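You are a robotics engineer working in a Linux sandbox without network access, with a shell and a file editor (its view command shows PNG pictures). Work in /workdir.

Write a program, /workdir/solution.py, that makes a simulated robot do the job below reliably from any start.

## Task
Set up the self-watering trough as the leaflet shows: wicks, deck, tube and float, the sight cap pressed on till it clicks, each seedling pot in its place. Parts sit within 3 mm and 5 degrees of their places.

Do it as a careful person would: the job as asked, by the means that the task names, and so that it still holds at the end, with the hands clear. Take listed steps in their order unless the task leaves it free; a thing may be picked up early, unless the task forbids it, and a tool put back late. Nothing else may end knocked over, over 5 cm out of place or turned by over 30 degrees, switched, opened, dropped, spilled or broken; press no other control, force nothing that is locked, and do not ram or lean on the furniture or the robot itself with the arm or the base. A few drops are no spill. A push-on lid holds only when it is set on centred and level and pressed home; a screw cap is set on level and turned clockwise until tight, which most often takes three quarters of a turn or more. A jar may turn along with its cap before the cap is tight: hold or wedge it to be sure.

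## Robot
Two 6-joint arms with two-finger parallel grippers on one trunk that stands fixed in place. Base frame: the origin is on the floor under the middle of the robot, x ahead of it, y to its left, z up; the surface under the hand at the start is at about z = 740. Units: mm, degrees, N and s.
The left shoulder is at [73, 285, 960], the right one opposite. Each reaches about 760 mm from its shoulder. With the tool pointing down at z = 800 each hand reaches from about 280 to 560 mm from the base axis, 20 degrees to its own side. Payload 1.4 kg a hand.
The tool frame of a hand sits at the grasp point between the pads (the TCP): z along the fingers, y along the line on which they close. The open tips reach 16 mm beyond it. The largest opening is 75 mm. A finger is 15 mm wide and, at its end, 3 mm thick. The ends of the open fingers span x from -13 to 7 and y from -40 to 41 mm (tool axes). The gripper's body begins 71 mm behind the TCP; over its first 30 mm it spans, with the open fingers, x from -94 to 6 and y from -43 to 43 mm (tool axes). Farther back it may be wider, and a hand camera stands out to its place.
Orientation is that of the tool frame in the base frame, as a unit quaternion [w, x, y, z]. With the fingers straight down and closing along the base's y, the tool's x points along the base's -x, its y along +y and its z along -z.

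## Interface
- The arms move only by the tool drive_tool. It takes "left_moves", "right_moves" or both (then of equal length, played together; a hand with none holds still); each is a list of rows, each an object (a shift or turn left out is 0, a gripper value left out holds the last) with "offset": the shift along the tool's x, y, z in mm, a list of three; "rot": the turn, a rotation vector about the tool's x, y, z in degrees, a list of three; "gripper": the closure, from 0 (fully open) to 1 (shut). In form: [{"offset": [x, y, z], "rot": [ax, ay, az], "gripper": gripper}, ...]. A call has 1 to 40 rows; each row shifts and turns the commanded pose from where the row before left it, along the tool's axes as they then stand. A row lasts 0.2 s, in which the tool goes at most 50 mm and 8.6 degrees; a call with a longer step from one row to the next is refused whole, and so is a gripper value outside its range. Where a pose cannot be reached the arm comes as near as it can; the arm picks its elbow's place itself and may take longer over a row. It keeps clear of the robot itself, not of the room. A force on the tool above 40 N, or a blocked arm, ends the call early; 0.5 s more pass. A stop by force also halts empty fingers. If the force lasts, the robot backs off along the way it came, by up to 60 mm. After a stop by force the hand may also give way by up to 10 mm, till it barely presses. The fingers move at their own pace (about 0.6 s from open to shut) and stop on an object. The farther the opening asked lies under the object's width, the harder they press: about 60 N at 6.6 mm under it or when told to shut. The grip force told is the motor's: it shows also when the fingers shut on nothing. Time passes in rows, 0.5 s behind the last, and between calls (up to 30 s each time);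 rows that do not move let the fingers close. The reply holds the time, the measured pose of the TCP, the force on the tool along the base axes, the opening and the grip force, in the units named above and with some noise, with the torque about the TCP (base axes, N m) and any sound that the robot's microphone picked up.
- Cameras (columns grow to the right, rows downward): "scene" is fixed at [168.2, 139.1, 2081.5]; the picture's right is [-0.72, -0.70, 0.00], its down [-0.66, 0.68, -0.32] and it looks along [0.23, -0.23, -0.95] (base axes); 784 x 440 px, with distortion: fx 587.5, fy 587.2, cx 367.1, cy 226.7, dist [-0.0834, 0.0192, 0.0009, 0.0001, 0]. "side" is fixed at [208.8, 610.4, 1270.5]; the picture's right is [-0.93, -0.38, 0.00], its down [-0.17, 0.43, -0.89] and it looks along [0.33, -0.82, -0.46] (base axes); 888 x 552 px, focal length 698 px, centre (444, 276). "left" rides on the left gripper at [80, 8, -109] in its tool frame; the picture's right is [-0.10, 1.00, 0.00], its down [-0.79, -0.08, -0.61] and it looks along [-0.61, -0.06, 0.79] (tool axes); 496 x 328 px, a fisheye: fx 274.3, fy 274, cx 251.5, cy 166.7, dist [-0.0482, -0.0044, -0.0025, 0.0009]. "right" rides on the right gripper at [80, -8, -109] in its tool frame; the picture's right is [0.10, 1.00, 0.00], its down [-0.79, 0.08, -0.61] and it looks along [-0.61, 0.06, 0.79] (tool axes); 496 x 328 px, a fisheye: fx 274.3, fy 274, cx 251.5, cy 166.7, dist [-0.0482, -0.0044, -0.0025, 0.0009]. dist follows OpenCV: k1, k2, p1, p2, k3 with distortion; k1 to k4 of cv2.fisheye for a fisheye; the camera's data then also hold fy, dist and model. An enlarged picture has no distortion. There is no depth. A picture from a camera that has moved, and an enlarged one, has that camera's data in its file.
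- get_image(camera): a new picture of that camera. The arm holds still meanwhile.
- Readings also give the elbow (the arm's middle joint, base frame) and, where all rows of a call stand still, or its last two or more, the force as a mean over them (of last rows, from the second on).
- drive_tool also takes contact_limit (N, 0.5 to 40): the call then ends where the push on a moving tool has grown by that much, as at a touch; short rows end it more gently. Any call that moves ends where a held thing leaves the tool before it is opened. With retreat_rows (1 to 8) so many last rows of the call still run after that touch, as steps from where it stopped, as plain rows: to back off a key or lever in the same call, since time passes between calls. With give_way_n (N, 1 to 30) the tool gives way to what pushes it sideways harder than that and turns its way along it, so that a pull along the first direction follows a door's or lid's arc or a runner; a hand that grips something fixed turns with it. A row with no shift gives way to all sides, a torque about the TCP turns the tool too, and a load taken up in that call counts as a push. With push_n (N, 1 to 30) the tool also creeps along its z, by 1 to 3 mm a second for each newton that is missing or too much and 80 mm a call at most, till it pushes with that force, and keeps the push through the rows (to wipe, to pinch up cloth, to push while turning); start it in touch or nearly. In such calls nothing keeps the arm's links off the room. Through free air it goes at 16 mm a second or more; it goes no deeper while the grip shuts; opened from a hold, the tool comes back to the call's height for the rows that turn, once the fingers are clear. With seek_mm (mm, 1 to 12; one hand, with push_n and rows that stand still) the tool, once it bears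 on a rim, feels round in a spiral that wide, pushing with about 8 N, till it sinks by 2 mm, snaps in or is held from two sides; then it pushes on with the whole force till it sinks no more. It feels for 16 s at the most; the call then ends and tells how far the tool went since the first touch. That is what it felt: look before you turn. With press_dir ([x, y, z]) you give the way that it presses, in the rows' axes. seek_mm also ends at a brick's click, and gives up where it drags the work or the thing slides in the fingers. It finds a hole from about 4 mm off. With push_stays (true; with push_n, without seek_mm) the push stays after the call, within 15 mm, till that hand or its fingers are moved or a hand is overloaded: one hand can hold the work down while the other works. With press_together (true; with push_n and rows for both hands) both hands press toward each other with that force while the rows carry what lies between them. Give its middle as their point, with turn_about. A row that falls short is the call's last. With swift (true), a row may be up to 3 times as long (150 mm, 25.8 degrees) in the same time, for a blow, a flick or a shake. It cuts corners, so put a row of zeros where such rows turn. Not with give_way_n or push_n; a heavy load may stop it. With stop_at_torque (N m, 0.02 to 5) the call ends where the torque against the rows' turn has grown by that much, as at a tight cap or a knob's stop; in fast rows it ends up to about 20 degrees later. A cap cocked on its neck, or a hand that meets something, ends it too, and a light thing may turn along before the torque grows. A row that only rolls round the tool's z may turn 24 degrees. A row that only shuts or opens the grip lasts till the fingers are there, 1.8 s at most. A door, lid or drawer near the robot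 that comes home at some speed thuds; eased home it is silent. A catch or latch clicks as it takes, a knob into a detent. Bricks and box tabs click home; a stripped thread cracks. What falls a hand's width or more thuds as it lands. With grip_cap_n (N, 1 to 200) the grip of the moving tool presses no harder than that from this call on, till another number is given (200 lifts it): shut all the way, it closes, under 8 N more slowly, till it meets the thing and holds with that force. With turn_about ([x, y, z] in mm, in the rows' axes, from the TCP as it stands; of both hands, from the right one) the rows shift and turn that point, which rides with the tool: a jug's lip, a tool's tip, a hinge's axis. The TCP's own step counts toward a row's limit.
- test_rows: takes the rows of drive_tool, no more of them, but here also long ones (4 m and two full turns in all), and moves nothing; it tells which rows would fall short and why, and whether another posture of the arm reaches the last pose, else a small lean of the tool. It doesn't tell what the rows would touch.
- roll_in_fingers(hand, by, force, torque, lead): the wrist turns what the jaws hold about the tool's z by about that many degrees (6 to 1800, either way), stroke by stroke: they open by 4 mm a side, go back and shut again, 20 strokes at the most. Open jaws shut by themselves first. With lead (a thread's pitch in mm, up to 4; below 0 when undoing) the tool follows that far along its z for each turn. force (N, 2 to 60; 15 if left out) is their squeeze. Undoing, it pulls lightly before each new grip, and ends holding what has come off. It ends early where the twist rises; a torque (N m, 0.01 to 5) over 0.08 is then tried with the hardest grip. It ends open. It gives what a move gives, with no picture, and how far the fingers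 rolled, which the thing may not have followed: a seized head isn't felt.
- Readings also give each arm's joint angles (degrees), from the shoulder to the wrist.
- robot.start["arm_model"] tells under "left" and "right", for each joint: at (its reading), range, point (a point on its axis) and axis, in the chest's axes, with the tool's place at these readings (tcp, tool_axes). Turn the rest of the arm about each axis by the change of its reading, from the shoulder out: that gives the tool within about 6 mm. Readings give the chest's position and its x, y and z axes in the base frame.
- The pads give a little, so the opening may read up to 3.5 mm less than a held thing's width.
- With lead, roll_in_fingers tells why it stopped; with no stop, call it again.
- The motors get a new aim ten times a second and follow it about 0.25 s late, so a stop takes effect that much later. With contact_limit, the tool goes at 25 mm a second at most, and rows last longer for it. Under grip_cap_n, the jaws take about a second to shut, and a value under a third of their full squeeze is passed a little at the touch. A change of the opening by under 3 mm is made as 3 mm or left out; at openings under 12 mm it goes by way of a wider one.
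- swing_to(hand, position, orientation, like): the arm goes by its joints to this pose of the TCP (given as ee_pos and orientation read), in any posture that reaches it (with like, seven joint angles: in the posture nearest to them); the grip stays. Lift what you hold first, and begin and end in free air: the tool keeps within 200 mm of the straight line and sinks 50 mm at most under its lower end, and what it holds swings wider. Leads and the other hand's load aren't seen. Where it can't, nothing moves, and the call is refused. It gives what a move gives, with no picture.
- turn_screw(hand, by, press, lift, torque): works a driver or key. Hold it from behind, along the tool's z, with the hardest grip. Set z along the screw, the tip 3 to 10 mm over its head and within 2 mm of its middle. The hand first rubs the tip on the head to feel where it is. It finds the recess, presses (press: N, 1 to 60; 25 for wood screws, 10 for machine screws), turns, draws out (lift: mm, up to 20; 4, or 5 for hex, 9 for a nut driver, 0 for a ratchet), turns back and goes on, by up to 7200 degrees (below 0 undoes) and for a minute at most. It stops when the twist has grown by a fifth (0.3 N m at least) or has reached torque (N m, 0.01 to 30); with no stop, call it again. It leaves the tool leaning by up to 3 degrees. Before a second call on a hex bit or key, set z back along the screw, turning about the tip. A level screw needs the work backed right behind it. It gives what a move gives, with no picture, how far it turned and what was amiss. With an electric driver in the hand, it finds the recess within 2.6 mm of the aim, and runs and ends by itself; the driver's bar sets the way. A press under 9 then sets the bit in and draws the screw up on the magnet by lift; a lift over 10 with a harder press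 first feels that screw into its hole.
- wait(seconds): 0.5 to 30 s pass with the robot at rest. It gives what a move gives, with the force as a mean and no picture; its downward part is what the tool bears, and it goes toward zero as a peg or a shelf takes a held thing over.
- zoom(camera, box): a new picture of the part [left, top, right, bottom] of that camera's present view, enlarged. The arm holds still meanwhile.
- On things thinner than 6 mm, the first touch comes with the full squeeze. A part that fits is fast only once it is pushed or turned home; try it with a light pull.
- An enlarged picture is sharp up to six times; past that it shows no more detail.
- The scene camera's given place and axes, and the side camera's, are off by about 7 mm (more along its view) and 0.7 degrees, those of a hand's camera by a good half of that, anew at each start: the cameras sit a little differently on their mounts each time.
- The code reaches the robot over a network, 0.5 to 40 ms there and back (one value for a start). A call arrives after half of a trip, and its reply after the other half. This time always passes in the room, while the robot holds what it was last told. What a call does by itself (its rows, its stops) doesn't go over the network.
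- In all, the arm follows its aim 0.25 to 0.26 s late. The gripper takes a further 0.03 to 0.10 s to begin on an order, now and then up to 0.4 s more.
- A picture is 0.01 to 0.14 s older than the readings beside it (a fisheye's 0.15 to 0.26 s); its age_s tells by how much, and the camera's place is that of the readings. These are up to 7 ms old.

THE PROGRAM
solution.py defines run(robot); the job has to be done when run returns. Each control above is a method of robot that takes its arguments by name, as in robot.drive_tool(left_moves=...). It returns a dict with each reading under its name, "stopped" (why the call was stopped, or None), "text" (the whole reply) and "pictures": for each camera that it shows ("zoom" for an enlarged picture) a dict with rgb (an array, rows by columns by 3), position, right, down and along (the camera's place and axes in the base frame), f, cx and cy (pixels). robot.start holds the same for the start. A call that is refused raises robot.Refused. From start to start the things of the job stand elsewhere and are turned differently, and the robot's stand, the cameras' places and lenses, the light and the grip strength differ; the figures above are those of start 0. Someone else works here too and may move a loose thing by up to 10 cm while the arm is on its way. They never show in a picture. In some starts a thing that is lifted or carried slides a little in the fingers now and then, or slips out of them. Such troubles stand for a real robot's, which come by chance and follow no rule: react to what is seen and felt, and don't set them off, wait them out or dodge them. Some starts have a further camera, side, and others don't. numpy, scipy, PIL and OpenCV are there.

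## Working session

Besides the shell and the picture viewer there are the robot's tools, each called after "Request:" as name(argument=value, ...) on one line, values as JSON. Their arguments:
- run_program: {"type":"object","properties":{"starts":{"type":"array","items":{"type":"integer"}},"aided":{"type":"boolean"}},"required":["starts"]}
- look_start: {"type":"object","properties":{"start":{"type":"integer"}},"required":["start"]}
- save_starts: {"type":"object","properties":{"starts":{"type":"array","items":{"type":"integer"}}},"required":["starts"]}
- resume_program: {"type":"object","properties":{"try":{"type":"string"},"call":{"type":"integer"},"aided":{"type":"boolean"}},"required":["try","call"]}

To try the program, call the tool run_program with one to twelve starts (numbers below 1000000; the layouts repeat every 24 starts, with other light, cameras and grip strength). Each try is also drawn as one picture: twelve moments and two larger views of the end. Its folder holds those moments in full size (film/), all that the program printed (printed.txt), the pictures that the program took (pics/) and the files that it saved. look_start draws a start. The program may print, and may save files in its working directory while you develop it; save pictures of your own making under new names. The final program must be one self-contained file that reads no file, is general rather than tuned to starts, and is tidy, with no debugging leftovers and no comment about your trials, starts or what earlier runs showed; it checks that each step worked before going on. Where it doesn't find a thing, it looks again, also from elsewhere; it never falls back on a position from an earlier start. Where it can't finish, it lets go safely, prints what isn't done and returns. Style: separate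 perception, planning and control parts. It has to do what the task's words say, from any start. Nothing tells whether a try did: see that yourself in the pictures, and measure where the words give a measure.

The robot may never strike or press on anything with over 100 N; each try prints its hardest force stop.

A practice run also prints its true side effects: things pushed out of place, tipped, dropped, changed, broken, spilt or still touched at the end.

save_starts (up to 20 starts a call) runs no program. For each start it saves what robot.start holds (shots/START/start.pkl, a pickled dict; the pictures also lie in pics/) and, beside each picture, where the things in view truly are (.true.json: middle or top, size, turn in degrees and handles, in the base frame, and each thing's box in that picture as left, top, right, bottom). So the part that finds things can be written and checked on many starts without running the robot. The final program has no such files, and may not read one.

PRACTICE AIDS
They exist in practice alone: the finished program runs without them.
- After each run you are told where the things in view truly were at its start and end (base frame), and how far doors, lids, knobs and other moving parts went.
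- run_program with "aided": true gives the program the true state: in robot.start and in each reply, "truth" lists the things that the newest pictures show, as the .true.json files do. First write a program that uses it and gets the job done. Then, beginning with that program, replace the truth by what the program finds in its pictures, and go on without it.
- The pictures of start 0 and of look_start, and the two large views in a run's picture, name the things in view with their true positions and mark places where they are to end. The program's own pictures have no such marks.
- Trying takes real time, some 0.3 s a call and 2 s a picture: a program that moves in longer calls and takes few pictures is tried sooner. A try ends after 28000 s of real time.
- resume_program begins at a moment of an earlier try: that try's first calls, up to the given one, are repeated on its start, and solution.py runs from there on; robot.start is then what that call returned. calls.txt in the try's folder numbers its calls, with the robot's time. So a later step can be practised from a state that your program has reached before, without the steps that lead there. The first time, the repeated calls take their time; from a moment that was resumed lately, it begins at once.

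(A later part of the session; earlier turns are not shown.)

```bash
cd /workdir; cat src/e_survey.py
```

```text
# ======================================================================================
# Perception: finding things on the table
# ======================================================================================

PIXEL = 1.2                                   # mm on the table for a pixel of the plan view
CORNER, EXTENT = np.array([100.0, 820.0]), np.array([860.0, 1640.0])     # its nearest left corner, and its size


def plan_view(views):
    """Joins pictures from one place into the view of a camera there that looks straight down."""
    eye = views[0].told[:3, 3]
    f, size = (eye[2] - TABLE) / PIXEL, tuple((EXTENT / PIXEL).astype(int))
    centre = (eye[:2] - CORNER) * (1, -1) / PIXEL
    axes = np.diag([1.0, -1.0, -1.0])
    total, weight = np.zeros((*size[::-1], 3), np.float32), np.full((*size[::-1], 1), 1e-9, np.float32)
    for view in views:
        lens = np.array([[view.f, 0, view.centre[0]], [0, view.f, view.centre[1]], [0, 0, 1]])
        H = lens @ view.told[:3, :3].T @ axes @ np.array([[1, 0, -centre[0]], [0, 1, -centre[1]], [0, 0, f]])
        inside = cv2.distanceTransform(np.pad(np.ones(view.size[::-1] - 2, np.uint8), 1), cv2.DIST_L1, 3)
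        image, inside = (cv2.warpPerspective(a.astype(np.float32), H, size, flags=cv2.INTER_LINEAR | cv2.WARP_INVERSE_MAP)
                         for a in (view.rgb, inside))
        shared = (inside > 2) & (weight[..., 0] > 4)
        if shared.sum() > 500:
            image *= (total[shared] / weight[shared]).mean(0) / image[shared].mean(0)
        total += image * inside[..., None] ** 2
        weight += inside[..., None] ** 2
    rgb = np.clip(total / weight, 0, 255).astype(np.uint8)
    return View(dict(rgb=rgb, f=f, cx=centre[0] + 0.5, cy=centre[1] + 0.5, position=eye, right=axes[0], down=axes[1], along=axes[2]))


def disc(radius):
    return cv2.getStructuringElement(cv2.MORPH_ELLIPSE, (2 * int(radius / PIXEL) + 1,) * 2)


def main_patch(mask):
    """The largest connected patch of a plan view's mask in front of the robot."""
    count, labels = cv2.connectedComponents(mask.astype(np.uint8), connectivity=4)
    middle = labels[len(labels) // 6:-len(labels) // 6, int(230 / PIXEL):int(600 / PIXEL)]
    return labels == 1 + np.bincount(middle.ravel(), minlength=count + 2)[1:].argmax()


def lookup(image, pixels):
    x, y = np.moveaxis(np.rint(pixels).astype(int), -1, 0)
    return image[np.clip(y, 0, image.shape[0] - 1), np.clip(x, 0, image.shape[1] - 1)]


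def resting_poses(kind, lying):
    """The ways that a part can rest on the table over the origin."""
    if not kind.round:
        turns = {LEAFLET: (224, 320), BLOCK: (0, 180)}.get(kind, (0, 360))
        return frame(about(2, np.arange(*turns, 4)), TABLE * UP)
    if not lying:
        return frame(None, TABLE * UP)[None]
    turns = about(2, np.arange(0, 180 if kind.reversible else 360, 6)) @ about(1, 90)
    return frame(turns, (TABLE + kind.radius) * UP - turns[..., 2] * kind.height / 2)


def fallen_poses(kind):
    """The same for a part that may also lean on something."""
    if not kind.round:
        return resting_poses(kind, False)
    leans = ((0, 360), (14, 45), (75, 8), (90, 6), (105, 8))[:5 - kind.reversible]
    turns = np.array([about(2, turn) @ about(1, lean) for lean, step in leans for turn in range(0, 360, step)])
    lowest = (turns[:, 2] @ kind.corners().T).min(1)
    return frame(turns, np.outer(TABLE - lowest, UP) - turns[..., 2] * (1, 1, 0) * kind.height / 2)


def sweep(view, eye, shape, poses, spots, plausible, blur):
    """Scores a shape's edges for every pose moved to every spot; gives the best (score, pose) of each neighbourhood.

    `plausible` gives, for a pose, the spots that are worth scoring and a head start for each. `eye` is the camera's pose.
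    """
    found, back = [], inv(eye)
    for pose in poses:
        worth, bonus = plausible(pose, spots)
        cells = (worth[:, :2] // 160) @ (100, 1)
        for cell in np.unique(cells):
            here = worth[cells == cell]
            middle = here.mean(0)
            T = back @ shifted(pose, middle)
            samples = Samples(view, shape, T, ())
            if len(samples) < 8:
                continue
            some = np.linspace(0, len(samples) - 1, min(len(samples), 70)).astype(int)
            pixels = view.project(apply(T, samples.points[some]) + ((here - middle) @ eye[:3, :3])[:, None])
            scores = saturate(view.response(pixels, samples.normals[some], samples.cues[some], blur)).mean(1)
            scores += bonus[cells == cell]
            for _ in range(4):
                best = scores.argmax()
                found.append((scores[best], shifted(pose, here[best])))
                scores[np.linalg.norm(here - here[best], axis=1) < 15] = -1
    return sorted(found, key=lambda item: -item[0])


def distinct(rough, kind, tries, count):
    """The best `count` poses of a sweep that differ from each other, with up to `tries` of them at one place."""
    poses, tried = [], np.zeros((0, 2, 3))
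    for _, pose in rough:
        marks = apply(pose, [UP * kind.height / 2, kind.corners()[0]])
        apart = np.linalg.norm(tried - marks, axis=2)
        if (apart[:, 0] < 25).sum() < tries and (apart[:, 1] > 10).all():
            poses, tried = poses + [pose], np.vstack([tried, marks[None]])
            if len(poses) == count:
                break
    return poses


def spots_round(point, within, step):
    """A grid at height 0 round a point, as far as the table may extend."""
    spots = np.stack(np.meshgrid(np.arange(170, 860, step), np.arange(-760, 760, step), 0.0), -1).reshape(-1, 3)
    return spots[np.linalg.norm(spots[:, :2] - point[:2], axis=1) < within]


def opened(mask, radius):
    return cv2.morphologyEx(mask.astype(np.uint8), cv2.MORPH_OPEN, disc(radius)) > 0


class Survey:
    """Finds parts in a plan view, one after the other; what is left over is clutter."""

    def __init__(self, view, eye):
        self.view, self.eye = view, eye
        gx, gy = view.slopes(1.2)
        self.plain = opened((np.sqrt((gx ** 2 + gy ** 2).mean(2)) < 0.085) & (view.rgb.max(2) > 0), 5)
        self.bare = main_patch(self.plain)
        self.unexplained = ~self.bare & (view.rgb.max(2) > 0)
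        self.shaded = np.zeros(self.bare.shape, bool)
        self.known = []

    def pixels(self, points):
        return self.view.project(apply(inv(self.eye), points))

    def silhouette(self, kind, pose, margin):
        mask = np.zeros(self.bare.shape, np.uint8)
        cv2.fillConvexPoly(mask, cv2.convexHull(np.rint(self.pixels(apply(pose, kind.corners()))).astype(np.int32)), 1)
        return cv2.dilate(mask, disc(margin)) > 0

    def explain(self, kind, pose):
        self.known.append((kind.shape, inv(self.eye) @ pose, 0.5))
        self.unexplained &= ~self.silhouette(kind, pose, 4)
        self.shaded |= self.silhouette(kind, pose, 22)

    def overlook(self, points, radius):
        """Leaves out what lies behind a thick line through the points, such as an arm."""
        mask = np.zeros(self.bare.shape, np.uint8)
        width = 2 * radius * self.view.f / apply(inv(self.eye), points)[:, 2].min()
        cv2.polylines(mask, [np.rint(self.pixels(points)).astype(np.int32)], False, 1, int(width))
        self.unexplained &= mask == 0

    def _plausible(self, kind, mask, pose, spots):
        """A part lies where the mask is, with some bare table and little that is unexplained round it."""
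        def share(points, of=mask):
            return lookup(of, self.pixels(points + spots[:, None])).mean(1)
        if kind.round:
            inside = apply(pose, np.outer((0.1, 0.3, 0.6, 0.9), UP * kind.steps[0][1]))
            outside, most = ring_points(kind.radius + 35, 0, n=12) + inside.mean(0), 0.55
            least, bare = (0.2, 0.3) if kind is CAP else (0.4, 0.1)
            spots = spots[share(outside, self.bare) > bare]
        else:
            x, y, a, b, _ = kind.slabs[0]
            rim = np.array([(i, j, 0) for i in (-1, -0.5, 0, 0.5, 1) for j in (-1, 1)] + [(-1, 0, 0), (1, 0, 0)])
            inside, outside = (apply(pose, rim * (a, b, 0) + np.sign(rim) * margin + (x, y, 0)) for margin in (-3, 25))
            least, most = 0.65, 0.75
            spots = spots[share(inside[4:6]) > 0]
        spots = spots[share(inside) > least]
        spots = spots[share(outside) < most]
        return spots, (0.1 if kind.round else 0.4) * (share(inside) - share(outside))

    def alone(self, kind, pose):
        """The share of bare table round a part at this pose."""
        return lookup(self.bare, self.pixels(ring_points(kind.radius + 35, 0, n=12) + apply(pose, kind.shape.centre))).mean()

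    def fit(self, kind, pose, covariance):
        return fit_shape(self.view, kind.far_shape, inv(self.eye) @ pose, covariance, self.known)

    def candidates(self, kind, poses, near, within):
        """Fits of the part's shape within some distance of a point."""
        mask = opened(self.unexplained, 2) if kind.round else self.unexplained
        step, tries = (1.5, 6) if kind is CAP else (2.0, 2) if kind.round else (5.0, 3)
        spots = spots_round(near, within, step)
        small = opened(mask & ~opened(mask, kind.radius + 25), 2) if kind.round else mask
        spots = spots[lookup(cv2.dilate(small.astype(np.uint8), disc(9)), self.pixels(spots + TABLE * UP)) > 0]
        rough = sweep(self.view, self.eye, kind.far_shape, poses, spots,
                      lambda *a: self._plausible(kind, mask, *a), 1.5 if kind.round else 3)
        fits = [self.fit(kind, pose, level_variances(pose, (step, step, 8), (0.6, 0.6, 4)))
                for pose in distinct(rough, kind, tries, tries * (8 if kind.round else 3))]
        fits = sorted((f for f in fits if f and f.seen > 0.4), key=lambda f: -f.score)
        for pose in [kind.turned_round(self.eye @ f.pose) for f in fits[:2] if kind.two_ended]:
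            fits.append(self.fit(kind, pose, level_variances(pose, (6, 6, 4) if kind.round else 2, (0.6, 0.6, 3))))
        return [f for f in fits if f]


class Clutter:
    """The things that the survey left unexplained, as heaps that are the higher the wider they are."""

    CELL = 6.0

    def __init__(self, survey):
        self.origin = np.array([CORNER[0], CORNER[1] - EXTENT[1], TABLE])
        spots = self.origin + self.CELL * np.moveaxis(np.indices((*(EXTENT / self.CELL).astype(int), 1)), 0, -1)[:, :, 0]
        pixels = survey.pixels(spots)
        free = main_patch(survey.plain | survey.shaded)
        self.table = lookup(free, pixels)
        front = np.median(ndimage.binary_erosion(self.table, iterations=2).argmax(0)) + 2
        heaps = lookup(opened(~free & survey.unexplained, 6), pixels)
        heaps[:int(front)] = self.table[:int(front)] = False
        self.front = self.origin[0] + self.CELL * front
        heaps[-1] = True
        height = np.where(heaps, np.minimum(80 + 1.5 * self.CELL * ndimage.distance_transform_edt(heaps), 300), -1)
        self.field = self.CELL * ndimage.distance_transform_edt(self.CELL * np.arange(60) > height[..., None]).astype(np.float32)

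    def _cells(self, points):
        return np.clip(np.rint((points - self.origin) / self.CELL).astype(int), 0, np.array(self.field.shape) - 1)

    def distance(self, points):
        return self.field[tuple(self._cells(points).T)]

    def on_table(self, points):
        return self.table[tuple(np.moveaxis(self._cells(points), -1, 0)[:2])]


class Thing(Node):
    """One part. Its state is "lost", "loose", "held" or "seated"."""

    def __init__(self, belief, kind):
        super().__init__(belief, None, np.eye(4), variances(1, 1))
        self.kind, self.state, self.place = kind, "lost", None
        self.last_seen = None      # where a hand last saw or held it before it got lost
        self.refuted = []          # (place, weight) where it seemed to be, but wasn't
        self.sighted = False       # a hand has seen it where it is
        self.rechecked = False     # a hand has missed it once
        self.concealed = False     # the scene camera doesn't show it

    @property
    def middle(self):
        return apply(self.pose, self.kind.shape.centre)

    @property
    def corners(self):
        return apply(self.pose, self.kind.corners())

    @property
    def top(self):
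        return max(prism[-1] for prism in self.kind.prisms(self.pose))

    @property
    def lying(self):
        return self.pose[2, 2] < 0.7

    def rest(self, pose, shift, turn):
        """Sets the part down on the table, to within `shift` mm and `turn` degrees."""
        lean = 2.0 if self.kind is FLOAT or pose[2, 2] < 0.7 else 0.25
        self.put(None, pose, level_variances(pose, (shift, shift, 0.4 + lean / 2), (lean, lean, turn)))
        self.state, self.concealed = "loose", False

    def lose(self):
        """Keeps the last known pose only as a place to begin the search."""
        if self.sighted:
            self.last_seen = self.middle
        self.put(None, self.pose, variances(1, 1))
        self.state = "lost"

    def refute(self, weight):
        """Gives up the estimate, and notes with some weight that this place may have been a false find."""
        self.refuted.append((self.middle, weight))
        self.sighted &= not weight
        self.lose()

    def refutations(self, pose):
        """How much speaks against finding the part at about this pose."""
        return sum(weight for place, weight in self.refuted if np.linalg.norm(apply(pose, self.kind.shape.centre) - place) < 25)

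    def grip(self, tool, grasp):
        """Hands the part over to a tool whose pads have centred and squared it."""
        T = inv(tool.pose) @ self.pose
        if self.kind.reversible and (grasp.pose @ T)[2, 2] < 0:
            T = T @ frame(about(0, 180), self.kind.height * UP)
        pads = frame(None, Grasp.PAD)
        width, centre = grasp.pose[:3, 1], apply(grasp.pose, Grasp.PAD)
        across = T[:3, :3] @ width
        if self.kind.round and abs(width[2]) < 0.5:
            square = turn_onto(T[:3, 2], T[:3, 2] * (1, 0, 1))
        else:
            square = turn_onto(across, (0, np.sign(across[1]), 0))
        T = pads @ frame(square) @ inv(pads) @ T
        self.state = "held"
        self.put(tool, shifted(T, -apply(T, centre) * (0, 1, 0)), variances(0.25, 0.4))
        self.doubt(self.shake() / 4)

    def seat(self, seat):
        self.put(seat.guide, seat.local, variances((0.8, 0.8, 0.6), 1.0 if self.kind.round else 0.3))
        self.state, self.place = "seated", seat

    def shake(self):
        """How the part may have moved unnoticed, as the covariance of its twist."""
        if self.state == "held":
            A = adjoint(inv(self.local) @ frame(None, Grasp.PAD))
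            return A @ variances((2, 0.3, 2), (1, 4, 1)) @ A.T
        if self.state == "seated":
            return variances((0.7, 0.7, 1.5), 1.2 if self.kind.round else 0.5)
        lean = 1.0 if self.kind is FLOAT or self.lying else 0.1
        return level_variances(self.pose, (2.5, 2.5, 0.1), (lean, lean, 4 if self.kind.round else 1))

    def in_full_view(self, camera, view):
        X = apply(inv(camera.pose), self.corners)
        return bool(view.holds(view.project(X)).all() and (X[:, 2] > 20).all())


class Bench:
    """All that is known of the things on the table."""

    SURE = {TROUGH: 0.3, LEAFLET: 0.35, BLOCK: 0.4, DECK: 0.45, CAP: 0.2, TUBE: 0.36, WICK: 0.42, FLOAT: 0.36}

    def __init__(self):
        self.belief = Belief()
        kinds = [TROUGH, LEAFLET, DECK, BLOCK, FLOAT, *POTS.values(), TUBE, WICK, WICK, WICK, CAP]
        self.things = [Thing(self.belief, kind) for kind in kinds]
        self.trough, self.leaflet, self.deck, self.block, self.float, *pots, self.tube = self.things[:9]
        self.pots, self.wicks, self.cap = dict(zip(POTS, pots)), self.things[9:12], self.things[12]
        self.clutter = None

    @property
    def landmark(self):
        """What best shows where the trough is."""
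        return self.deck if self.deck.state == "seated" else self.trough

    def stand_in(self, thing):
        return self.landmark if thing is self.trough else thing

    def either_way(self, thing):
        """Whether the thing's ends may be mistaken; a trough with parts in it can't have turned round unnoticed."""
        filled = thing is self.trough and any(t.state == "seated" for t in self.things)
        return thing.kind.two_ended and not filled

    def standing(self, without=()):
        return [t for t in self.things if t.state in ("loose", "seated") and t not in without]

    def neighbours(self, point, within):
        """The loose things round a point, the largest first."""
        near = [t for t in self.standing([self.leaflet])
                if t.state == "loose" and np.linalg.norm(t.middle - point) < within + t.kind.radius]
        return sorted(near, key=lambda t: -t.kind.radius)

    def fits_with(self, thing, pose):
        """Whether a pose agrees with what is known: the place isn't taken, and a filled trough hasn't turned round."""
        middle = apply(pose, thing.kind.shape.centre)
        if thing is self.trough:
            return self.either_way(thing) or pose[:3, 0] @ thing.pose[:3, 0] > 0
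        if self.leaflet.state != "lost" and (np.abs(apply(inv(self.leaflet.pose), middle)[:2] - (0, 150)) < (210, 150)).all():
            return False
        return not any(np.linalg.norm((t.middle - middle)[:2]) < 11 for t in self.standing()
                       if t.kind is thing.kind or {t.kind, thing.kind} == {WICK, FLOAT})

    def hidden_share(self, points, eye, without):
        """The share of the points that other things hide from an eye."""
        hidden = [t.kind.screen.hides(apply(inv(t.pose), points), apply(inv(t.pose), eye), 1.0) for t in self.standing(without)]
        return np.any(hidden, axis=0).mean()

    def perches(self, kind, point, within):
        """Spots round a point, with their heights over the table, on which a part may have come to rest."""
        spots = spots_round(point, within, 3.0 if kind.round else 6.0)
        perches, inside = [spots], (LEDGE + PLATE,) if self.deck.state == "seated" else (FLOOR + 3, 30, RIM)
        for base, half, levels in ((self.trough, (135, 40), inside), (self.block, (115, 22), (BLOCK.height,))):
            over = np.abs(apply(inv(base.pose), spots)[:, :2]) < np.array(half) + (0 if kind.round else 90)
            perches += [spots[over.all(1)] + level * UP for level in levels if base.state == "loose"]
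        return np.vstack(perches)

    def survey(self, viewer, view, arms):
        """Brings all things up to date from a plan view; `arms` are the joints' places of the arms in it."""
        survey = Survey(view, viewer.pose)
        for points in arms:
            survey.overlook(points, 70)
        for thing in self.standing():
            if thing.state == "loose" and not thing.concealed and not self._confirm(survey, viewer, thing):
                thing.lose()
        for thing in self.things:
            if thing.state == "lost":
                self._search(survey, viewer, thing)
            if thing.state in ("loose", "seated") and (thing.state == "loose" or self.trough.state == "loose"):
                survey.explain(thing.kind, thing.pose)
        return survey

    def _confirm(self, survey, viewer, thing):
        """Whether the thing still is where it was."""
        thing.doubt(level_variances(thing.pose, (1, 1, 0), (0, 0, 0.5)))
        T, covariance = self.belief.expect(viewer, thing)
        screens = [(t.kind.shape, inv(viewer.pose) @ t.pose, 1.0) for t in self.standing([thing])]
        fit = fit_shape(survey.view, thing.kind.far_shape, T, covariance + variances(1, 0.5), screens)
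        return bool(fit) and (fit.score > 0.85 * self.SURE.get(thing.kind, 0.27) or fit.seen < 0.25)

    def _search(self, survey, viewer, thing):
        kind, least = thing.kind, self.SURE.get(thing.kind, 0.27)
        if kind is not TROUGH and self.trough.state == "lost":
            return
        near, within = (np.array([500.0, 0, 0]), 900) if kind is TROUGH else (self.trough.middle, 620)
        if kind is LEAFLET:
            near, within = near + (290, 0, 0), 300
        elif thing.last_seen is not None:
            near, within = thing.last_seen, 330
        attempts = [lambda: self._in_block(survey)] if kind is FLOAT and self.block.state == "loose" else []
        for lying in ((True, False) if kind is CAP else (False, True) if kind.round else (False,)):
            attempts.append(lambda lying=lying: survey.candidates(kind, resting_poses(kind, lying), near, within))
        for attempt in attempts:
            fits = [(fit, survey.eye @ fit.pose) for fit in attempt() if fit and fit.score > least]
            fits = [(fit.score + 0.1 * survey.alone(kind, pose) - 0.1 * (np.linalg.norm(pose[:2, 3] - near[:2]) / 620) ** 2, fit)
                    for fit, pose in fits if thing.refutations(pose) < 1 and self.fits_with(thing, pose)]
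            if fits:
                return self._adopt(survey, viewer, thing, max(fits, key=lambda f: f[0])[1])

    def _in_block(self, survey):
        """Fits of the float in the block's holes."""
        poses = [self.block.pose @ frame(None, (x, 0, 5)) for x in (-43, 43)]
        return [fit_shape(survey.view, FLOAT.shape, inv(survey.eye) @ pose, variances((2, 2, 1), (2, 2, 0.1)),
                          [(BLOCK.shape, inv(survey.eye) @ self.block.pose, -3)]) for pose in poses]

    def _adopt(self, survey, viewer, thing, fit):
        pose, kind = survey.eye @ fit.pose, thing.kind
        if kind.round and pose[2, 2] < 0.7:
            pose = frame(turn_onto(pose[:3, 2], pose[:3, 2] * (1, 1, 0)) @ pose[:3, :3], (*pose[:2, 3], TABLE + kind.radius))
        else:
            in_block = kind is FLOAT and self.block.state == "loose" and np.linalg.norm(pose[:2, 3] - self.block.middle[:2]) < 55
            pose = flat_pose(*pose[:2, 3], TABLE + 5 * in_block, heading(pose[:3, 0]))
        thing.rest(pose, 30, 10)
        thing.sighted = False
        self.belief.update(viewer, thing, fit.blurred(variances((0.7, 0.7, 3), (3, 3, 0.7))))
        survey.eye = viewer.pose
```

```bash
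cd /workdir; cat src/e_teyes.py src/f_plan.py
```

```text
# ======================================================================================
# Perception: asking the cameras
# ======================================================================================

class Eyes:
    """Takes pictures and brings the bench up to date from them."""

    def __init__(self, robot, bench, hands):
        self.bench, self.belief, self.hands = bench, bench.belief, hands
        self.scene = Camera(robot, "scene", Belief())
        self.overhead = self.last_survey = None

    def survey(self):
        """Looks over the whole table with the scene camera, in tiles that are fine enough for the small parts."""
        n = int(np.clip(np.ceil((self.scene.pose[2, 3] - TABLE) / self.scene.lens["f"] / 1.3), 2, 4))
        tile = self.scene.size / n
        view = plan_view([self.scene.zoom(tile * corner - tile / 30, tile * corner + tile * 31 / 30)
                          for corner in itertools.product(range(n), repeat=2)])
        self.overhead = self.overhead or Node(self.belief, None, view.told, variances((7, 7, 12), 0.7))
        self.last_survey = self.bench.survey(self.overhead, view, [hand.outline() for hand in self.hands])
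        self.map_clutter()

    def map_clutter(self):
        self.last_survey.eye = self.overhead.pose
        self.bench.clutter = Clutter(self.last_survey)

    def find_fingers(self, hand):
        """Measures where the hand's camera sits from the outline of the empty fingers."""
        view = hand.camera.look_at(apply(hand.pose, [(0, 0, 12), (-10, 0, -40)]), hand.gap / 2 + 14)
        fit = fit_shape(view, finger_outline(hand.gap), *self.belief.expect(hand.camera, hand.tool))
        if fit and fit.found > 0.6:
            self.belief.update(hand.camera, hand.tool, fit)
        return bool(fit) and fit.found > 0.6

    def picture(self, hand, things, margin):
        """A picture that shows the things whole."""
        return hand.camera.look_at(np.vstack([t.corners for t in things]), margin)

    def screens(self, hand, thing):
        """What may hide the thing from the hand's camera."""
        back, others = inv(hand.camera.pose), [t for t in self.bench.things if t.state != "lost" and t is not thing]
        doubt = [0.6 + 2 * np.sqrt(np.trace(self.belief.expect(thing, t)[1][:3, :3]) / 3) for t in others]
        return [(hand_shape(round(hand.gap * 2) / 2), back @ hand.pose, 0.8)] + [
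            (t.kind.screen, back @ t.pose, min(grow, 3)) for t, grow in zip(others, doubt)
            if np.linalg.norm(t.middle - thing.middle) < 220 + t.kind.radius]

    def in_sight(self, hand, view, thing):
        """How many of the thing's edge samples the picture should show."""
        return len(Samples(view, thing.kind.shape, inv(hand.camera.pose) @ thing.pose, self.screens(hand, thing)))

    def measure(self, hand, view, thing):
        """Fits the thing in a picture. True: found; False: it isn't there; None: too little of it is in sight."""
        if self.in_sight(hand, view, thing) < 14:
            return None
        screens = self.screens(hand, thing)
        T, covariance = self.belief.expect(hand.camera, thing)
        best = moved = None
        for share, enough in ((0.05, 0.75), (1, 0.6), (12, 1)):
            shaken = share * thing.shake()
            fit = fit_shape(view, thing.kind.shape, T, 1.5 * covariance + shaken, screens)
            if fit and fit.count >= 14 and (not best or fit.score > best.score + 0.04):
                best, moved = fit.blurred(variances(0.08, 0.08)), shaken
            if best and best.found >= enough:
                break
        surprising = best and best.surprise(T, covariance) > 20
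        if not best or best.found < thing.kind.evidence + 0.1 * surprising:
            return False
        if surprising:
            pushed = moved + level_variances(thing.pose, (40, 40, 0), (0, 0, 10))
            explains = best.surprise(T, covariance) - best.surprise(T, covariance + pushed) > 16
            thing.doubt(pushed if thing.state == "loose" and explains else moved)
        self.belief.update(hand.camera, thing, best)
        return True

    def check_ends(self, hand, view, thing):
        """Turns the thing's estimate round if the picture shows it the other way round."""
        shape, screens, turned = thing.kind.shape, self.screens(hand, thing), thing.kind.turned_round(thing.pose)
        T, covariance = self.belief.expect(hand.camera, thing)
        flip, covariance = inv(thing.pose) @ turned, 1.5 * covariance + thing.shake()
        fits = [fit_shape(view, shape, T @ F, adjoint(inv(F)) @ covariance @ adjoint(inv(F)).T, screens) for F in (np.eye(4), flip)]
        if all(fits):
            T = fits[0].pose if fits[0].score > fits[1].score else fits[1].pose @ flip
            kept, changed = (fit_shape(view, shape, pose, variances(1, 0.5), screens) for pose in (T, T @ flip))
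            if kept and changed and changed.found > 0.6 and changed.score > kept.score + 0.03:
                thing.rest(turned, 6, 3)

    def search(self, hand, thing, point, within, guesses=()):
        """Looks for a lost thing at some guessed poses, and lying or standing anywhere round a point."""
        kind, view = thing.kind, hand.camera.look_at(ring_points(within + 20, 0, n=8) + point, 15)
        for other in self.bench.neighbours(point, within):
            self.measure(hand, view, self.bench.stand_in(other))
        eye = hand.camera.pose
        screens = [(hand_shape(FULL_GAP), inv(eye) @ hand.pose, 0.8)] + [
            (t.kind.screen, inv(eye) @ t.pose, 1.5) for t in self.bench.standing()]
        rough = sweep(view, eye, kind.shape, fallen_poses(kind), self.bench.perches(kind, point, within),
                      lambda pose, spots: (spots, np.zeros(len(spots))), 3)
        poses, fits = distinct(rough, kind, 3, 21), []
        poses += [kind.turned_round(pose) for pose in poses if kind.two_ended]
        for pose, in_sight in [(pose, 0) for pose in guesses] + [(pose, 0.6) for pose in poses]:
            T, covariance = inv(eye) @ pose, level_variances(pose, (4, 4, 7), (6, 6, 4))
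            fit = fit_shape(view, kind.shape, T, covariance, screens)
            if (fit and fit.count >= 25 and fit.seen > in_sight and fit.found > 0.65 and fit.score > 0.3 and fit.surprise(T, covariance) < 15
                    and thing.refutations(eye @ fit.pose) < 2 and self.bench.fits_with(thing, eye @ fit.pose)):
                fits.append(fit)
        if fits:
            fit = max(fits, key=lambda f: f.score + 0.1 * f.seen)
            thing.put(None, eye @ fit.pose, variances(8, 10))
            thing.state, thing.sighted, thing.concealed = "loose", False, True
            self.belief.update(hand.camera, thing, fit.blurred(variances(1, 1)))
            self.last_survey.explain(kind, thing.pose)
            self.map_clutter()
        return bool(fits)
# ======================================================================================
# Planning: free space, the hops of a part to its seat, and the arm's ways
# ======================================================================================

FAR = 25.0          # clearances count up to this
HOP_COST = 3.0
FULL_GAP = 75.0
TRAVEL = TABLE + 110      # a travelling hand and its load stay above this height, clear of any part wherever it stands
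DETOURS = ((0, 0), (35, 0), (70, 0), (0, -50), (70, -50), (35, 60), (110, 0), (110, 60), (170, 140))      # higher, farther back
TRUNK = (60, 0, 0, 112, 440, 0, 876)      # the prism round the robot's own body that the hands must stay out of


class Room:
    """The obstacles: the table, the known things and the clutter of unknown ones."""

    def __init__(self, things, clutter):
        self.prisms = [TRUNK] + [p for t in things if t.kind is not LEAFLET for p in t.kind.prisms(t.pose)]
        self.wedges = [hull(t.corners) for t in things if t.kind is LEAFLET]
        self.clutter = clutter

    def distance(self, points, table=True):
        flat = points.reshape(-1, 3)
        d = np.minimum(flat[:, 2] - TABLE if table else np.inf, self.clutter.distance(flat))
        for planes in self.wedges:
            d = np.minimum(d, (flat @ planes[:, :3].T + planes[:, 3]).max(1))
        low = np.flatnonzero(flat[:, 2] < max(p[-1] for p in self.prisms) + 2 * FAR)
        x, y, z = flat[low].T.copy()
        for px, py, yaw, a, b, r, top in self.prisms:
            c, s = direction(yaw)[:2]
            k = np.flatnonzero((np.abs(x - px) < a * abs(c) + b * abs(s) + r + 2 * FAR)
                               & (np.abs(y - py) < a * abs(s) + b * abs(c) + r + 2 * FAR) & (z < top + 2 * FAR))
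            dx, dy = x[k] - px, y[k] - py
            u, v, up = np.abs(dx * c + dy * s) - a, np.abs(dy * c - dx * s) - b, z[k] - top
            side = np.hypot(np.maximum(u, 0), np.maximum(v, 0)) + np.minimum(np.maximum(u, v), 0) - r
            apart = np.hypot(np.maximum(side, 0), np.maximum(up, 0)) + np.minimum(np.maximum(side, up), 0)
            d[low[k]] = np.minimum(d[low[k]], apart)
        return d.reshape(points.shape[:-1])

    def clearance(self, poses, balls, table=True):
        """How far the balls, carried by each of the poses, keep from everything."""
        points = balls[:, :3] @ poses[..., :3, :3].swapaxes(-1, -2) + poses[..., None, :3, 3]
        return np.minimum((self.distance(points, table) - balls[:, 3]).min(-1), FAR)

    def arm_clearance(self, arm, q, balls):
        """The same for a hand at these joint angles; the wrist's motor and the upper arm near the camera count too."""
        poses, points, axes = arm.chain(q)
        motor = self.distance(points[..., 4, :] - 66 * axes[..., 4, :]) - 52
        camera, upper = poses[..., :3, :] @ (85, 0, -116, 1) - points[..., 1, :], unit(points[..., 2, :] - points[..., 1, :])
        beside = camera - upper * np.clip((camera * upper).sum(-1, keepdims=True), -60, arm.UPPER[2])
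        return np.min([self.clearance(poses, balls), motor, np.linalg.norm(beside, axis=-1) - 78], axis=0)


class Site:
    """Where a part is taken or left: its pose, how high it must rise from there, and the fingers' play round it."""

    def __init__(self, pose, rise=30.0, play=6.0, penalty=0.0, seat=None, drop=0.0):
        self.pose, self.rise, self.play, self.penalty, self.seat, self.drop = pose, rise, play, penalty, seat, drop

    def spins(self, kind):
        """The part's poses that look alike here."""
        if not kind.round:
            return self.pose[None]
        if self.pose[2, 2] > 0.7:
            return self.pose @ frame(about(2, np.arange(0, 360, 10) - heading(self.pose[:3, 0])))
        return self.pose @ frame(about(2, heading(self.pose[2, :2]) + np.arange(0, 360, 12)))


class Seat:
    """A part's place in the thing that guides it there.

    `gates` are the heights over that place at which the part's foot meets an opening, of which one may be `snug`;
    `drops` are the heights at which it may be let go, each with a penalty.
    """

    def __init__(self, guide, x, z, gates, rise, play, drops, snug=None):
        self.guide, self.local, self.gates, self.snug = guide, frame(None, (x, 0, z)), gates, snug
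        self.rise, self.play, self.drops = rise, play, drops

    @property
    def pose(self):
        return self.guide.pose @ self.local

    def sites(self):
        return [Site(shifted(self.pose, drop * UP), self.rise - drop, self.play, penalty, self, drop) for drop, penalty in self.drops]

    def outline(self, thing):
        """Points round the held part and what shows the place that it is to enter."""
        if self.guide.kind is TROUGH:
            return self.guide.corners
        mouth = [apply(self.pose, ring_points(thing.kind.radius + 12, self.gates[0] + dz, n=8)) for dz in (-20, 0)]
        return np.vstack([thing.corners, *mouth])

    def offset(self, thing):
        """How far the part's foot, or either end of a long part, is off to the side."""
        feet = np.array([(0, 0, 0)] if thing.kind.round else [(-125, 0, 0), (125, 0, 0)])
        return np.hypot(*(apply(inv(self.pose) @ thing.pose, feet) - feet).T[:2]).max()

    def lean(self, thing):
        return angle_between(self.pose[:3, 2], thing.pose[:3, 2])

    def height(self, thing):
        return (inv(self.pose) @ thing.pose)[2, 3]

    def holds(self, thing):
        """Whether the part sits in this place."""
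        middle = apply(inv(self.pose) @ thing.pose, thing.kind.shape.centre) - thing.kind.shape.centre
        return np.linalg.norm(middle) < 3.0 and self.lean(thing) < (5.0 if thing.kind.round else 1.5)


class Hop:
    """One pick and place: the hand, its grasp, the two sites and the tool's poses there."""

    def __init__(self, hand, grasp, source, target, take, leave):
        self.hand, self.grasp, self.source, self.target, self.take, self.leave = hand, grasp, source, target, take, leave


def opening(grasp, site):
    return min(grasp.width + 2 * site.play, FULL_GAP)


def hold_costs(room, arm, poses, gap, rise):
    """How awkward each of the tool poses is, from 0 to infinity (blocked or out of reach)."""
    cost = np.full(poses.shape[:-2], np.inf)
    q, slack = arm.solve(poses)
    slack = np.minimum(slack, arm.solve(shifted(poses, np.multiply.outer(rise, UP)))[1])
    roll = np.arcsin(np.clip(poses[..., 2, 1], -1, 1)) / DEG
    ok = (slack > 2.5) & (poses[..., 2, 2] < -0.3) & (np.abs(roll) < 30)
    if ok.any():
        clear = room.arm_clearance(arm, q[ok], hand_balls(gap))
        awkward = (np.maximum(9 - clear, 0) / 3.5) ** 2 + (np.maximum(9 - slack[ok], 0) / 4) ** 2 + (roll[ok] / 15) ** 2
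        awkward += 8 * np.maximum(1.5 - clear, 0) + (q[ok][:, 4] / 45) ** 2 + (q[ok][:, 5] / 130) ** 2
        cost[ok] = np.where(clear > -3, awkward, np.inf)
    return cost


def site_costs(room, options, kind, sites):
    """For each site and each option (hand, grasp): the least cost of holding the part there, and the tool's pose for it."""
    costs, poses = np.full((len(sites), len(options)), np.inf), np.zeros((len(sites), len(options), 4, 4))
    spins = [site.spins(kind) for site in sites]
    for key in {(len(s), site.play) for s, site in zip(spins, sites)}:
        group = [i for i, site in enumerate(sites) if (len(spins[i]), site.play) == key]
        parts, rise = np.array([spins[i] for i in group]), np.array([[sites[i].rise] for i in group])
        for k, (hand, grasp) in enumerate(options):
            tools = parts @ grasp.pose
            cost = hold_costs(room, hand.arm, tools, opening(grasp, sites[group[0]]), rise)
            best = np.arange(len(group)), cost.argmin(1)
            costs[group, k], poses[group, k] = cost[best] + grasp.penalty / 2, tools[best]
    return costs + np.array([site.penalty for site in sites]).reshape(-1, 1), poses


def resting_sites(room, kind, lying, nearest):
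    """Free places on the table, not nearer to the robot than x = `nearest`, where a part can wait."""
    spots = np.array([(x, y, TABLE) for x in np.arange(nearest, 620, 25) for y in range(-600, 601, 25)], float)
    spots = spots[room.clutter.on_table(spots[:, None] + ring_points(35, 0, n=8)).all(1)]
    turns = [np.eye(3)] if kind.round else about(2, np.arange(0, 360, 15))
    if lying:
        turns = about(2, np.arange(0, 360, 30)) @ about(1, 90)
    sites = []
    for R in turns:
        poses = frame(R, spots + lying * (UP * (kind.radius + kind.spare) - R[:, 2] * kind.height / 2))
        footprint = apply(frame(R), kind.corners()) + poses[:, None, :3, 3]
        clear = room.clearance(poses, kind.balls(), table=False) * room.clutter.on_table(footprint).all(1)
        chosen = []
        for i in np.argsort(-clear, kind="stable"):
            if clear[i] > (20 if kind.round else 10) and all(np.abs(spots[i] - spots[j]).max() > (70 if lying else 45) for j in chosen):
                chosen.append(i)
        sites += [Site(poses[i], penalty=((FAR - clear[i]) / 12) ** 2 + 3 * (kind is FLOAT and not lying)) for i in chosen]
    return sites


def sources_of(room, thing):
    """The thing's site. One that lies may also be taken askew, and either way round if its ends are alike."""
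    kind, rises = thing.kind, np.arange(30.0, 100, 10)
    rise = rises[(room.clearance(shifted(thing.pose, np.outer(rises, UP)), kind.balls(), table=False) > 3).argmax()]
    if not thing.lying:
        return [Site(thing.pose, rise, play, (7 - play) / 3) for play in (7.0, 4.0)]
    ways = [(0, 7.0, 0), (0, 4.0, 1)] + [(skew, 5 + abs(skew) / 7, 3 + abs(skew) / 2) for skew in (-20, -12, 12, 20)]
    return [Site(shifted(kind.turned_round(thing.pose, turn + skew), max(kind.spare, 2 * bool(skew)) * UP), rise, play, penalty)
            for turn in (0, 180)[:1 + kind.reversible] for skew, play, penalty in ways]


def best_route(room, options, kind, sources, targets, stops=()):
    """The cheapest hops from a source to a target, by way of up to three of the stops: (cost, hops)."""
    sites = [*sources, *stops, *targets]
    costs, poses = site_costs(room, options, kind, sites)
    total = np.r_[np.zeros(len(sources)), np.full(len(sites) - len(sources), np.inf)]
    routes, best = [[] for _ in sites], (np.inf, [])
    for _ in range(4 if stops else 1):
        taking = total[:, None] + costs
        taking[len(sites) - len(targets):] = np.inf
        origin = taking.argmin(0)
        leaving = taking.min(0) + costs + HOP_COST
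        total, option = leaving.min(1), leaving.argmin(1)
        routes = [routes[origin[k]] + [Hop(*options[k], sites[origin[k]], sites[i], poses[origin[k], k], poses[i, k])]
                  for i, k in enumerate(option)]
        end = len(sites) - len(targets) + total[-len(targets):].argmin()
        if total[end] < best[0]:
            best = total[end], routes[end]
    return best


def climb(arm, q, level, pull):
    """Joint angles on a straight way up to a height, drawn back by `pull` or as far as the arm's reach needs."""
    pose = arm.pose(q)
    inward = unit((arm.base - pose[:3, 3]) * (1, 1, 0))
    for back in range(pull, pull + 160, 10):
        shift = max(level - pose[2, 3], 0) * UP + back * inward
        path, slack = arm.solve(shifted(pose, np.outer(np.linspace(0, 1, 2 + int(np.linalg.norm(shift) / 20)), shift)))
        if slack.min() > min(slack[0], 3) - 0.5:
            return path
    return q[None]


def find_way(room, arm, start, goal, balls):
    """Joint angles from start to goal: the lowest way that keeps clear, or else the one that keeps clearest."""
    ways, ends = [], arm.pose([start, goal])
    hang = max(pose[2, 3] - (apply(pose, balls[:, :3])[:, 2] - balls[:, 3]).min() for pose in ends)
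    direct = [(0, 0)] * int(np.linalg.norm((ends[0] - ends[1])[:2, 3]) < 70)
    for level, pull in direct + [(TRAVEL + hang + up, pull) for up, pull in DETOURS]:
        up, down = climb(arm, start, level, pull), climb(arm, goal, level, pull)[::-1]
        across = np.linspace(up[-1], down[0], 2 + int(np.abs(up[-1] - down[0]).max() / 3))
        path = np.vstack([up, across, down])
        clear, tips = room.arm_clearance(arm, path, balls), arm.pose(path)[:, :3, 3]
        along = np.r_[0, np.cumsum(np.linalg.norm(np.diff(tips, axis=0), axis=1))]
        wanted = np.minimum(FAR - 1, np.minimum(clear[0] + 0.2 * along, clear[-1] + 0.2 * (along[-1] - along)) - 2)
        ways.append((min((clear - wanted).min(), 0), path))
    return max(ways, key=lambda way: way[0])[1]


def hover_pose(room, arm, pose, rise, balls):
    """A pose above a grasp from which the hand's camera sees the part: a tilted hand also stands back."""
    back = -pose[:3, 2] * (1, 1, 0) * (pose[2, 0] < 0)
    poses = shifted(pose, np.array([up * UP + share * rise * back for up in (rise, rise + 25, 30) for share in (0.9, 0.5, 0)]))
    q, slack = arm.solve(poses)
    worth = np.minimum(room.arm_clearance(arm, q, balls), 12) - 100 * (slack < 1) - 0.5 * np.arange(len(poses))
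    return poses[worth.argmax()]


class Planner:
    """Decides what to move next so that a part gets to its seat."""

    GOOD = 2 * HOP_COST + 2

    def __init__(self, bench, hands):
        self.bench, self.hands = bench, hands

    def room(self, *without):
        return Room(self.bench.standing(without), self.bench.clutter)

    def options(self, kind):
        return list(itertools.product(self.hands, kind.grasps))

    def stops(self, room, thing, lying=False):
        """Free places for the thing to stand; also to lie, if it lies already or that is asked for."""
        ways = (True, False) if thing.kind.round and (lying or thing.lying) else (False,)
        return [site for way in ways for site in resting_sites(room, thing.kind, way, self.bench.clutter.front + 45)]

    def route(self, thing, targets, *without, direct=False):
        room, options = self.room(thing, *without), self.options(thing.kind)
        cost, hops = best_route(room, options, thing.kind, sources_of(room, thing), targets)
        if cost > self.GOOD and not direct:
            cost, hops = best_route(room, options, thing.kind, sources_of(room, thing), targets, self.stops(room, thing))
        return cost, hops

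    def next_hop(self, things, targets):
        """Which of the things (or what is in its way) to move, and how: (thing, hop), or None."""
        thing = min(things, key=lambda t: self.route(t, targets, direct=True)[0]) if len(things) > 1 else things[0]
        cost, hops = self.route(thing, targets)
        if cost > self.GOOD + HOP_COST:
            movable = [t for t in self.bench.standing([thing]) if t.state == "loose" and t.kind.grasps and t.kind is not FLOAT]
            free_cost, free_hops = self.route(thing, targets, *movable)
            blockers = [t for t in movable if self._margin([t], free_hops) < 6]
            if blockers and free_cost + 1.5 * HOP_COST * len(blockers) < cost:
                cost_away, blocker, away = min((self._clearing(t, thing, free_hops) for t in blockers), key=lambda r: r[0])
                if free_cost + cost_away < cost:
                    return blocker, away[0]
        return (thing, hops[0]) if hops else None

    def placing(self, thing, hand, sites):
        """The best of the sites for a part as it sits in the hand, and the tool's pose there; None if there is none."""
        grasp = Grasp(np.eye(3), 0, hand.gap, 0)
        grasp.pose = inv(thing.local)
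        costs, poses = site_costs(self.room(), [(hand, grasp)], thing.kind, sites)
        return (sites[costs.argmin()], poses[costs.argmin(), 0]) if np.isfinite(costs).any() else None

    def viewpoints(self, hands, points, distance, *without):
        """Up to three (hand, tool pose) from which a hand's camera sees the points, from different sides; the best first."""
        room, target, views = self.room(), points.mean(0), []
        turn, tilt, slope, farther = np.array(list(itertools.product(
            (0, 45, -45, 90, -90), range(-15, 60, 5), (0.45, 0.2), (1, 1.2, 1.45)))).T
        for hand in hands:
            R = tool_rotation(heading(target - hand.arm.base) + turn, tilt)
            sights = unit(R[:, :, 2] - slope[:, None] * R[:, :, 0])
            eyes = target - sights * distance * farther[:, None]
            poses = frame(R, eyes - R @ hand.camera.local[:3, 3])
            q, slack = hand.arm.solve(poses)
            costs = (np.arccos(-sights[:, 2]) / DEG / 35) ** 2 + np.abs(turn) / 120 + 2 * farther - 2 * slope + (q[:, 4] / 45) ** 2
            good = np.flatnonzero(slack > 5)
            good = good[np.argsort(costs[good])[:120]]
            views += [(costs[i] + 8 * self.bench.hidden_share(points, eyes[i], without), sights[i], hand, poses[i])
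                      for i in good[room.arm_clearance(hand.arm, q[good], hand_balls(FULL_GAP)) >= FAR]]
        chosen = []
        for view in sorted(views, key=lambda v: v[0]):
            if len(chosen) < 3 and all(angle_between(view[1], other[1]) > 20 for other in chosen):
                chosen.append(view)
        return [view[2:] for view in chosen]

    def search_places(self, thing):
        """Where to look for a lost thing: where it was last, at the trough, and then all over the table."""
        grid = np.array([(x, y, TABLE) for x in range(330, 760, 140) for y in range(-640, 641, 160)], float)
        ends = [apply(self.bench.trough.pose, (x, 0, 0)) for x in (-60, 60) if self.bench.trough.state == "loose"]
        first = np.mean(ends or grid, axis=0) if thing.last_seen is None else np.r_[thing.last_seen[:2], TABLE]
        return [first] + sorted([*ends, *grid], key=lambda p: np.linalg.norm(p - first) - 200 * any(p is end for end in ends))

    def _margin(self, things, hops):
        """How far the hands keep from the things at the ends of the hops."""
        room = Room(things, self.bench.clutter)
        return min([room.clearance(pose, hand_balls(opening(hop.grasp, site)), table=False)
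                    for hop in hops for pose, site in ((hop.take, hop.source), (hop.leave, hop.target))], default=FAR)

    def _clearing(self, blocker, thing, hops):
        """The cheapest way to set a blocker aside: (cost, blocker, hops)."""
        room = self.room(blocker)
        busy = np.vstack([apply(pose, [(0, 0, 0), (85, 0, -116), (-50, 0, -76)]) for hop in hops for pose in (hop.take, hop.leave)]
                         + [apply(self.bench.trough.pose, [(x, 0, 0) for x in (-100, 0, 100)])])
        sites = resting_sites(room, blocker.kind, blocker.lying, self.bench.clutter.front + 45)
        for site in sites:
            apart = np.linalg.norm((busy - site.pose[:3, 3])[:, :2], axis=1).min()
            site.penalty += (max(170 - apart, 0) / 40) ** 2 + (np.linalg.norm(site.pose[:3, 3] - blocker.middle) / 300) ** 2
        cost, away = best_route(room, self.options(blocker.kind), blocker.kind, sources_of(room, blocker), sites) if sites else (np.inf, [])
        return cost, blocker, away
```

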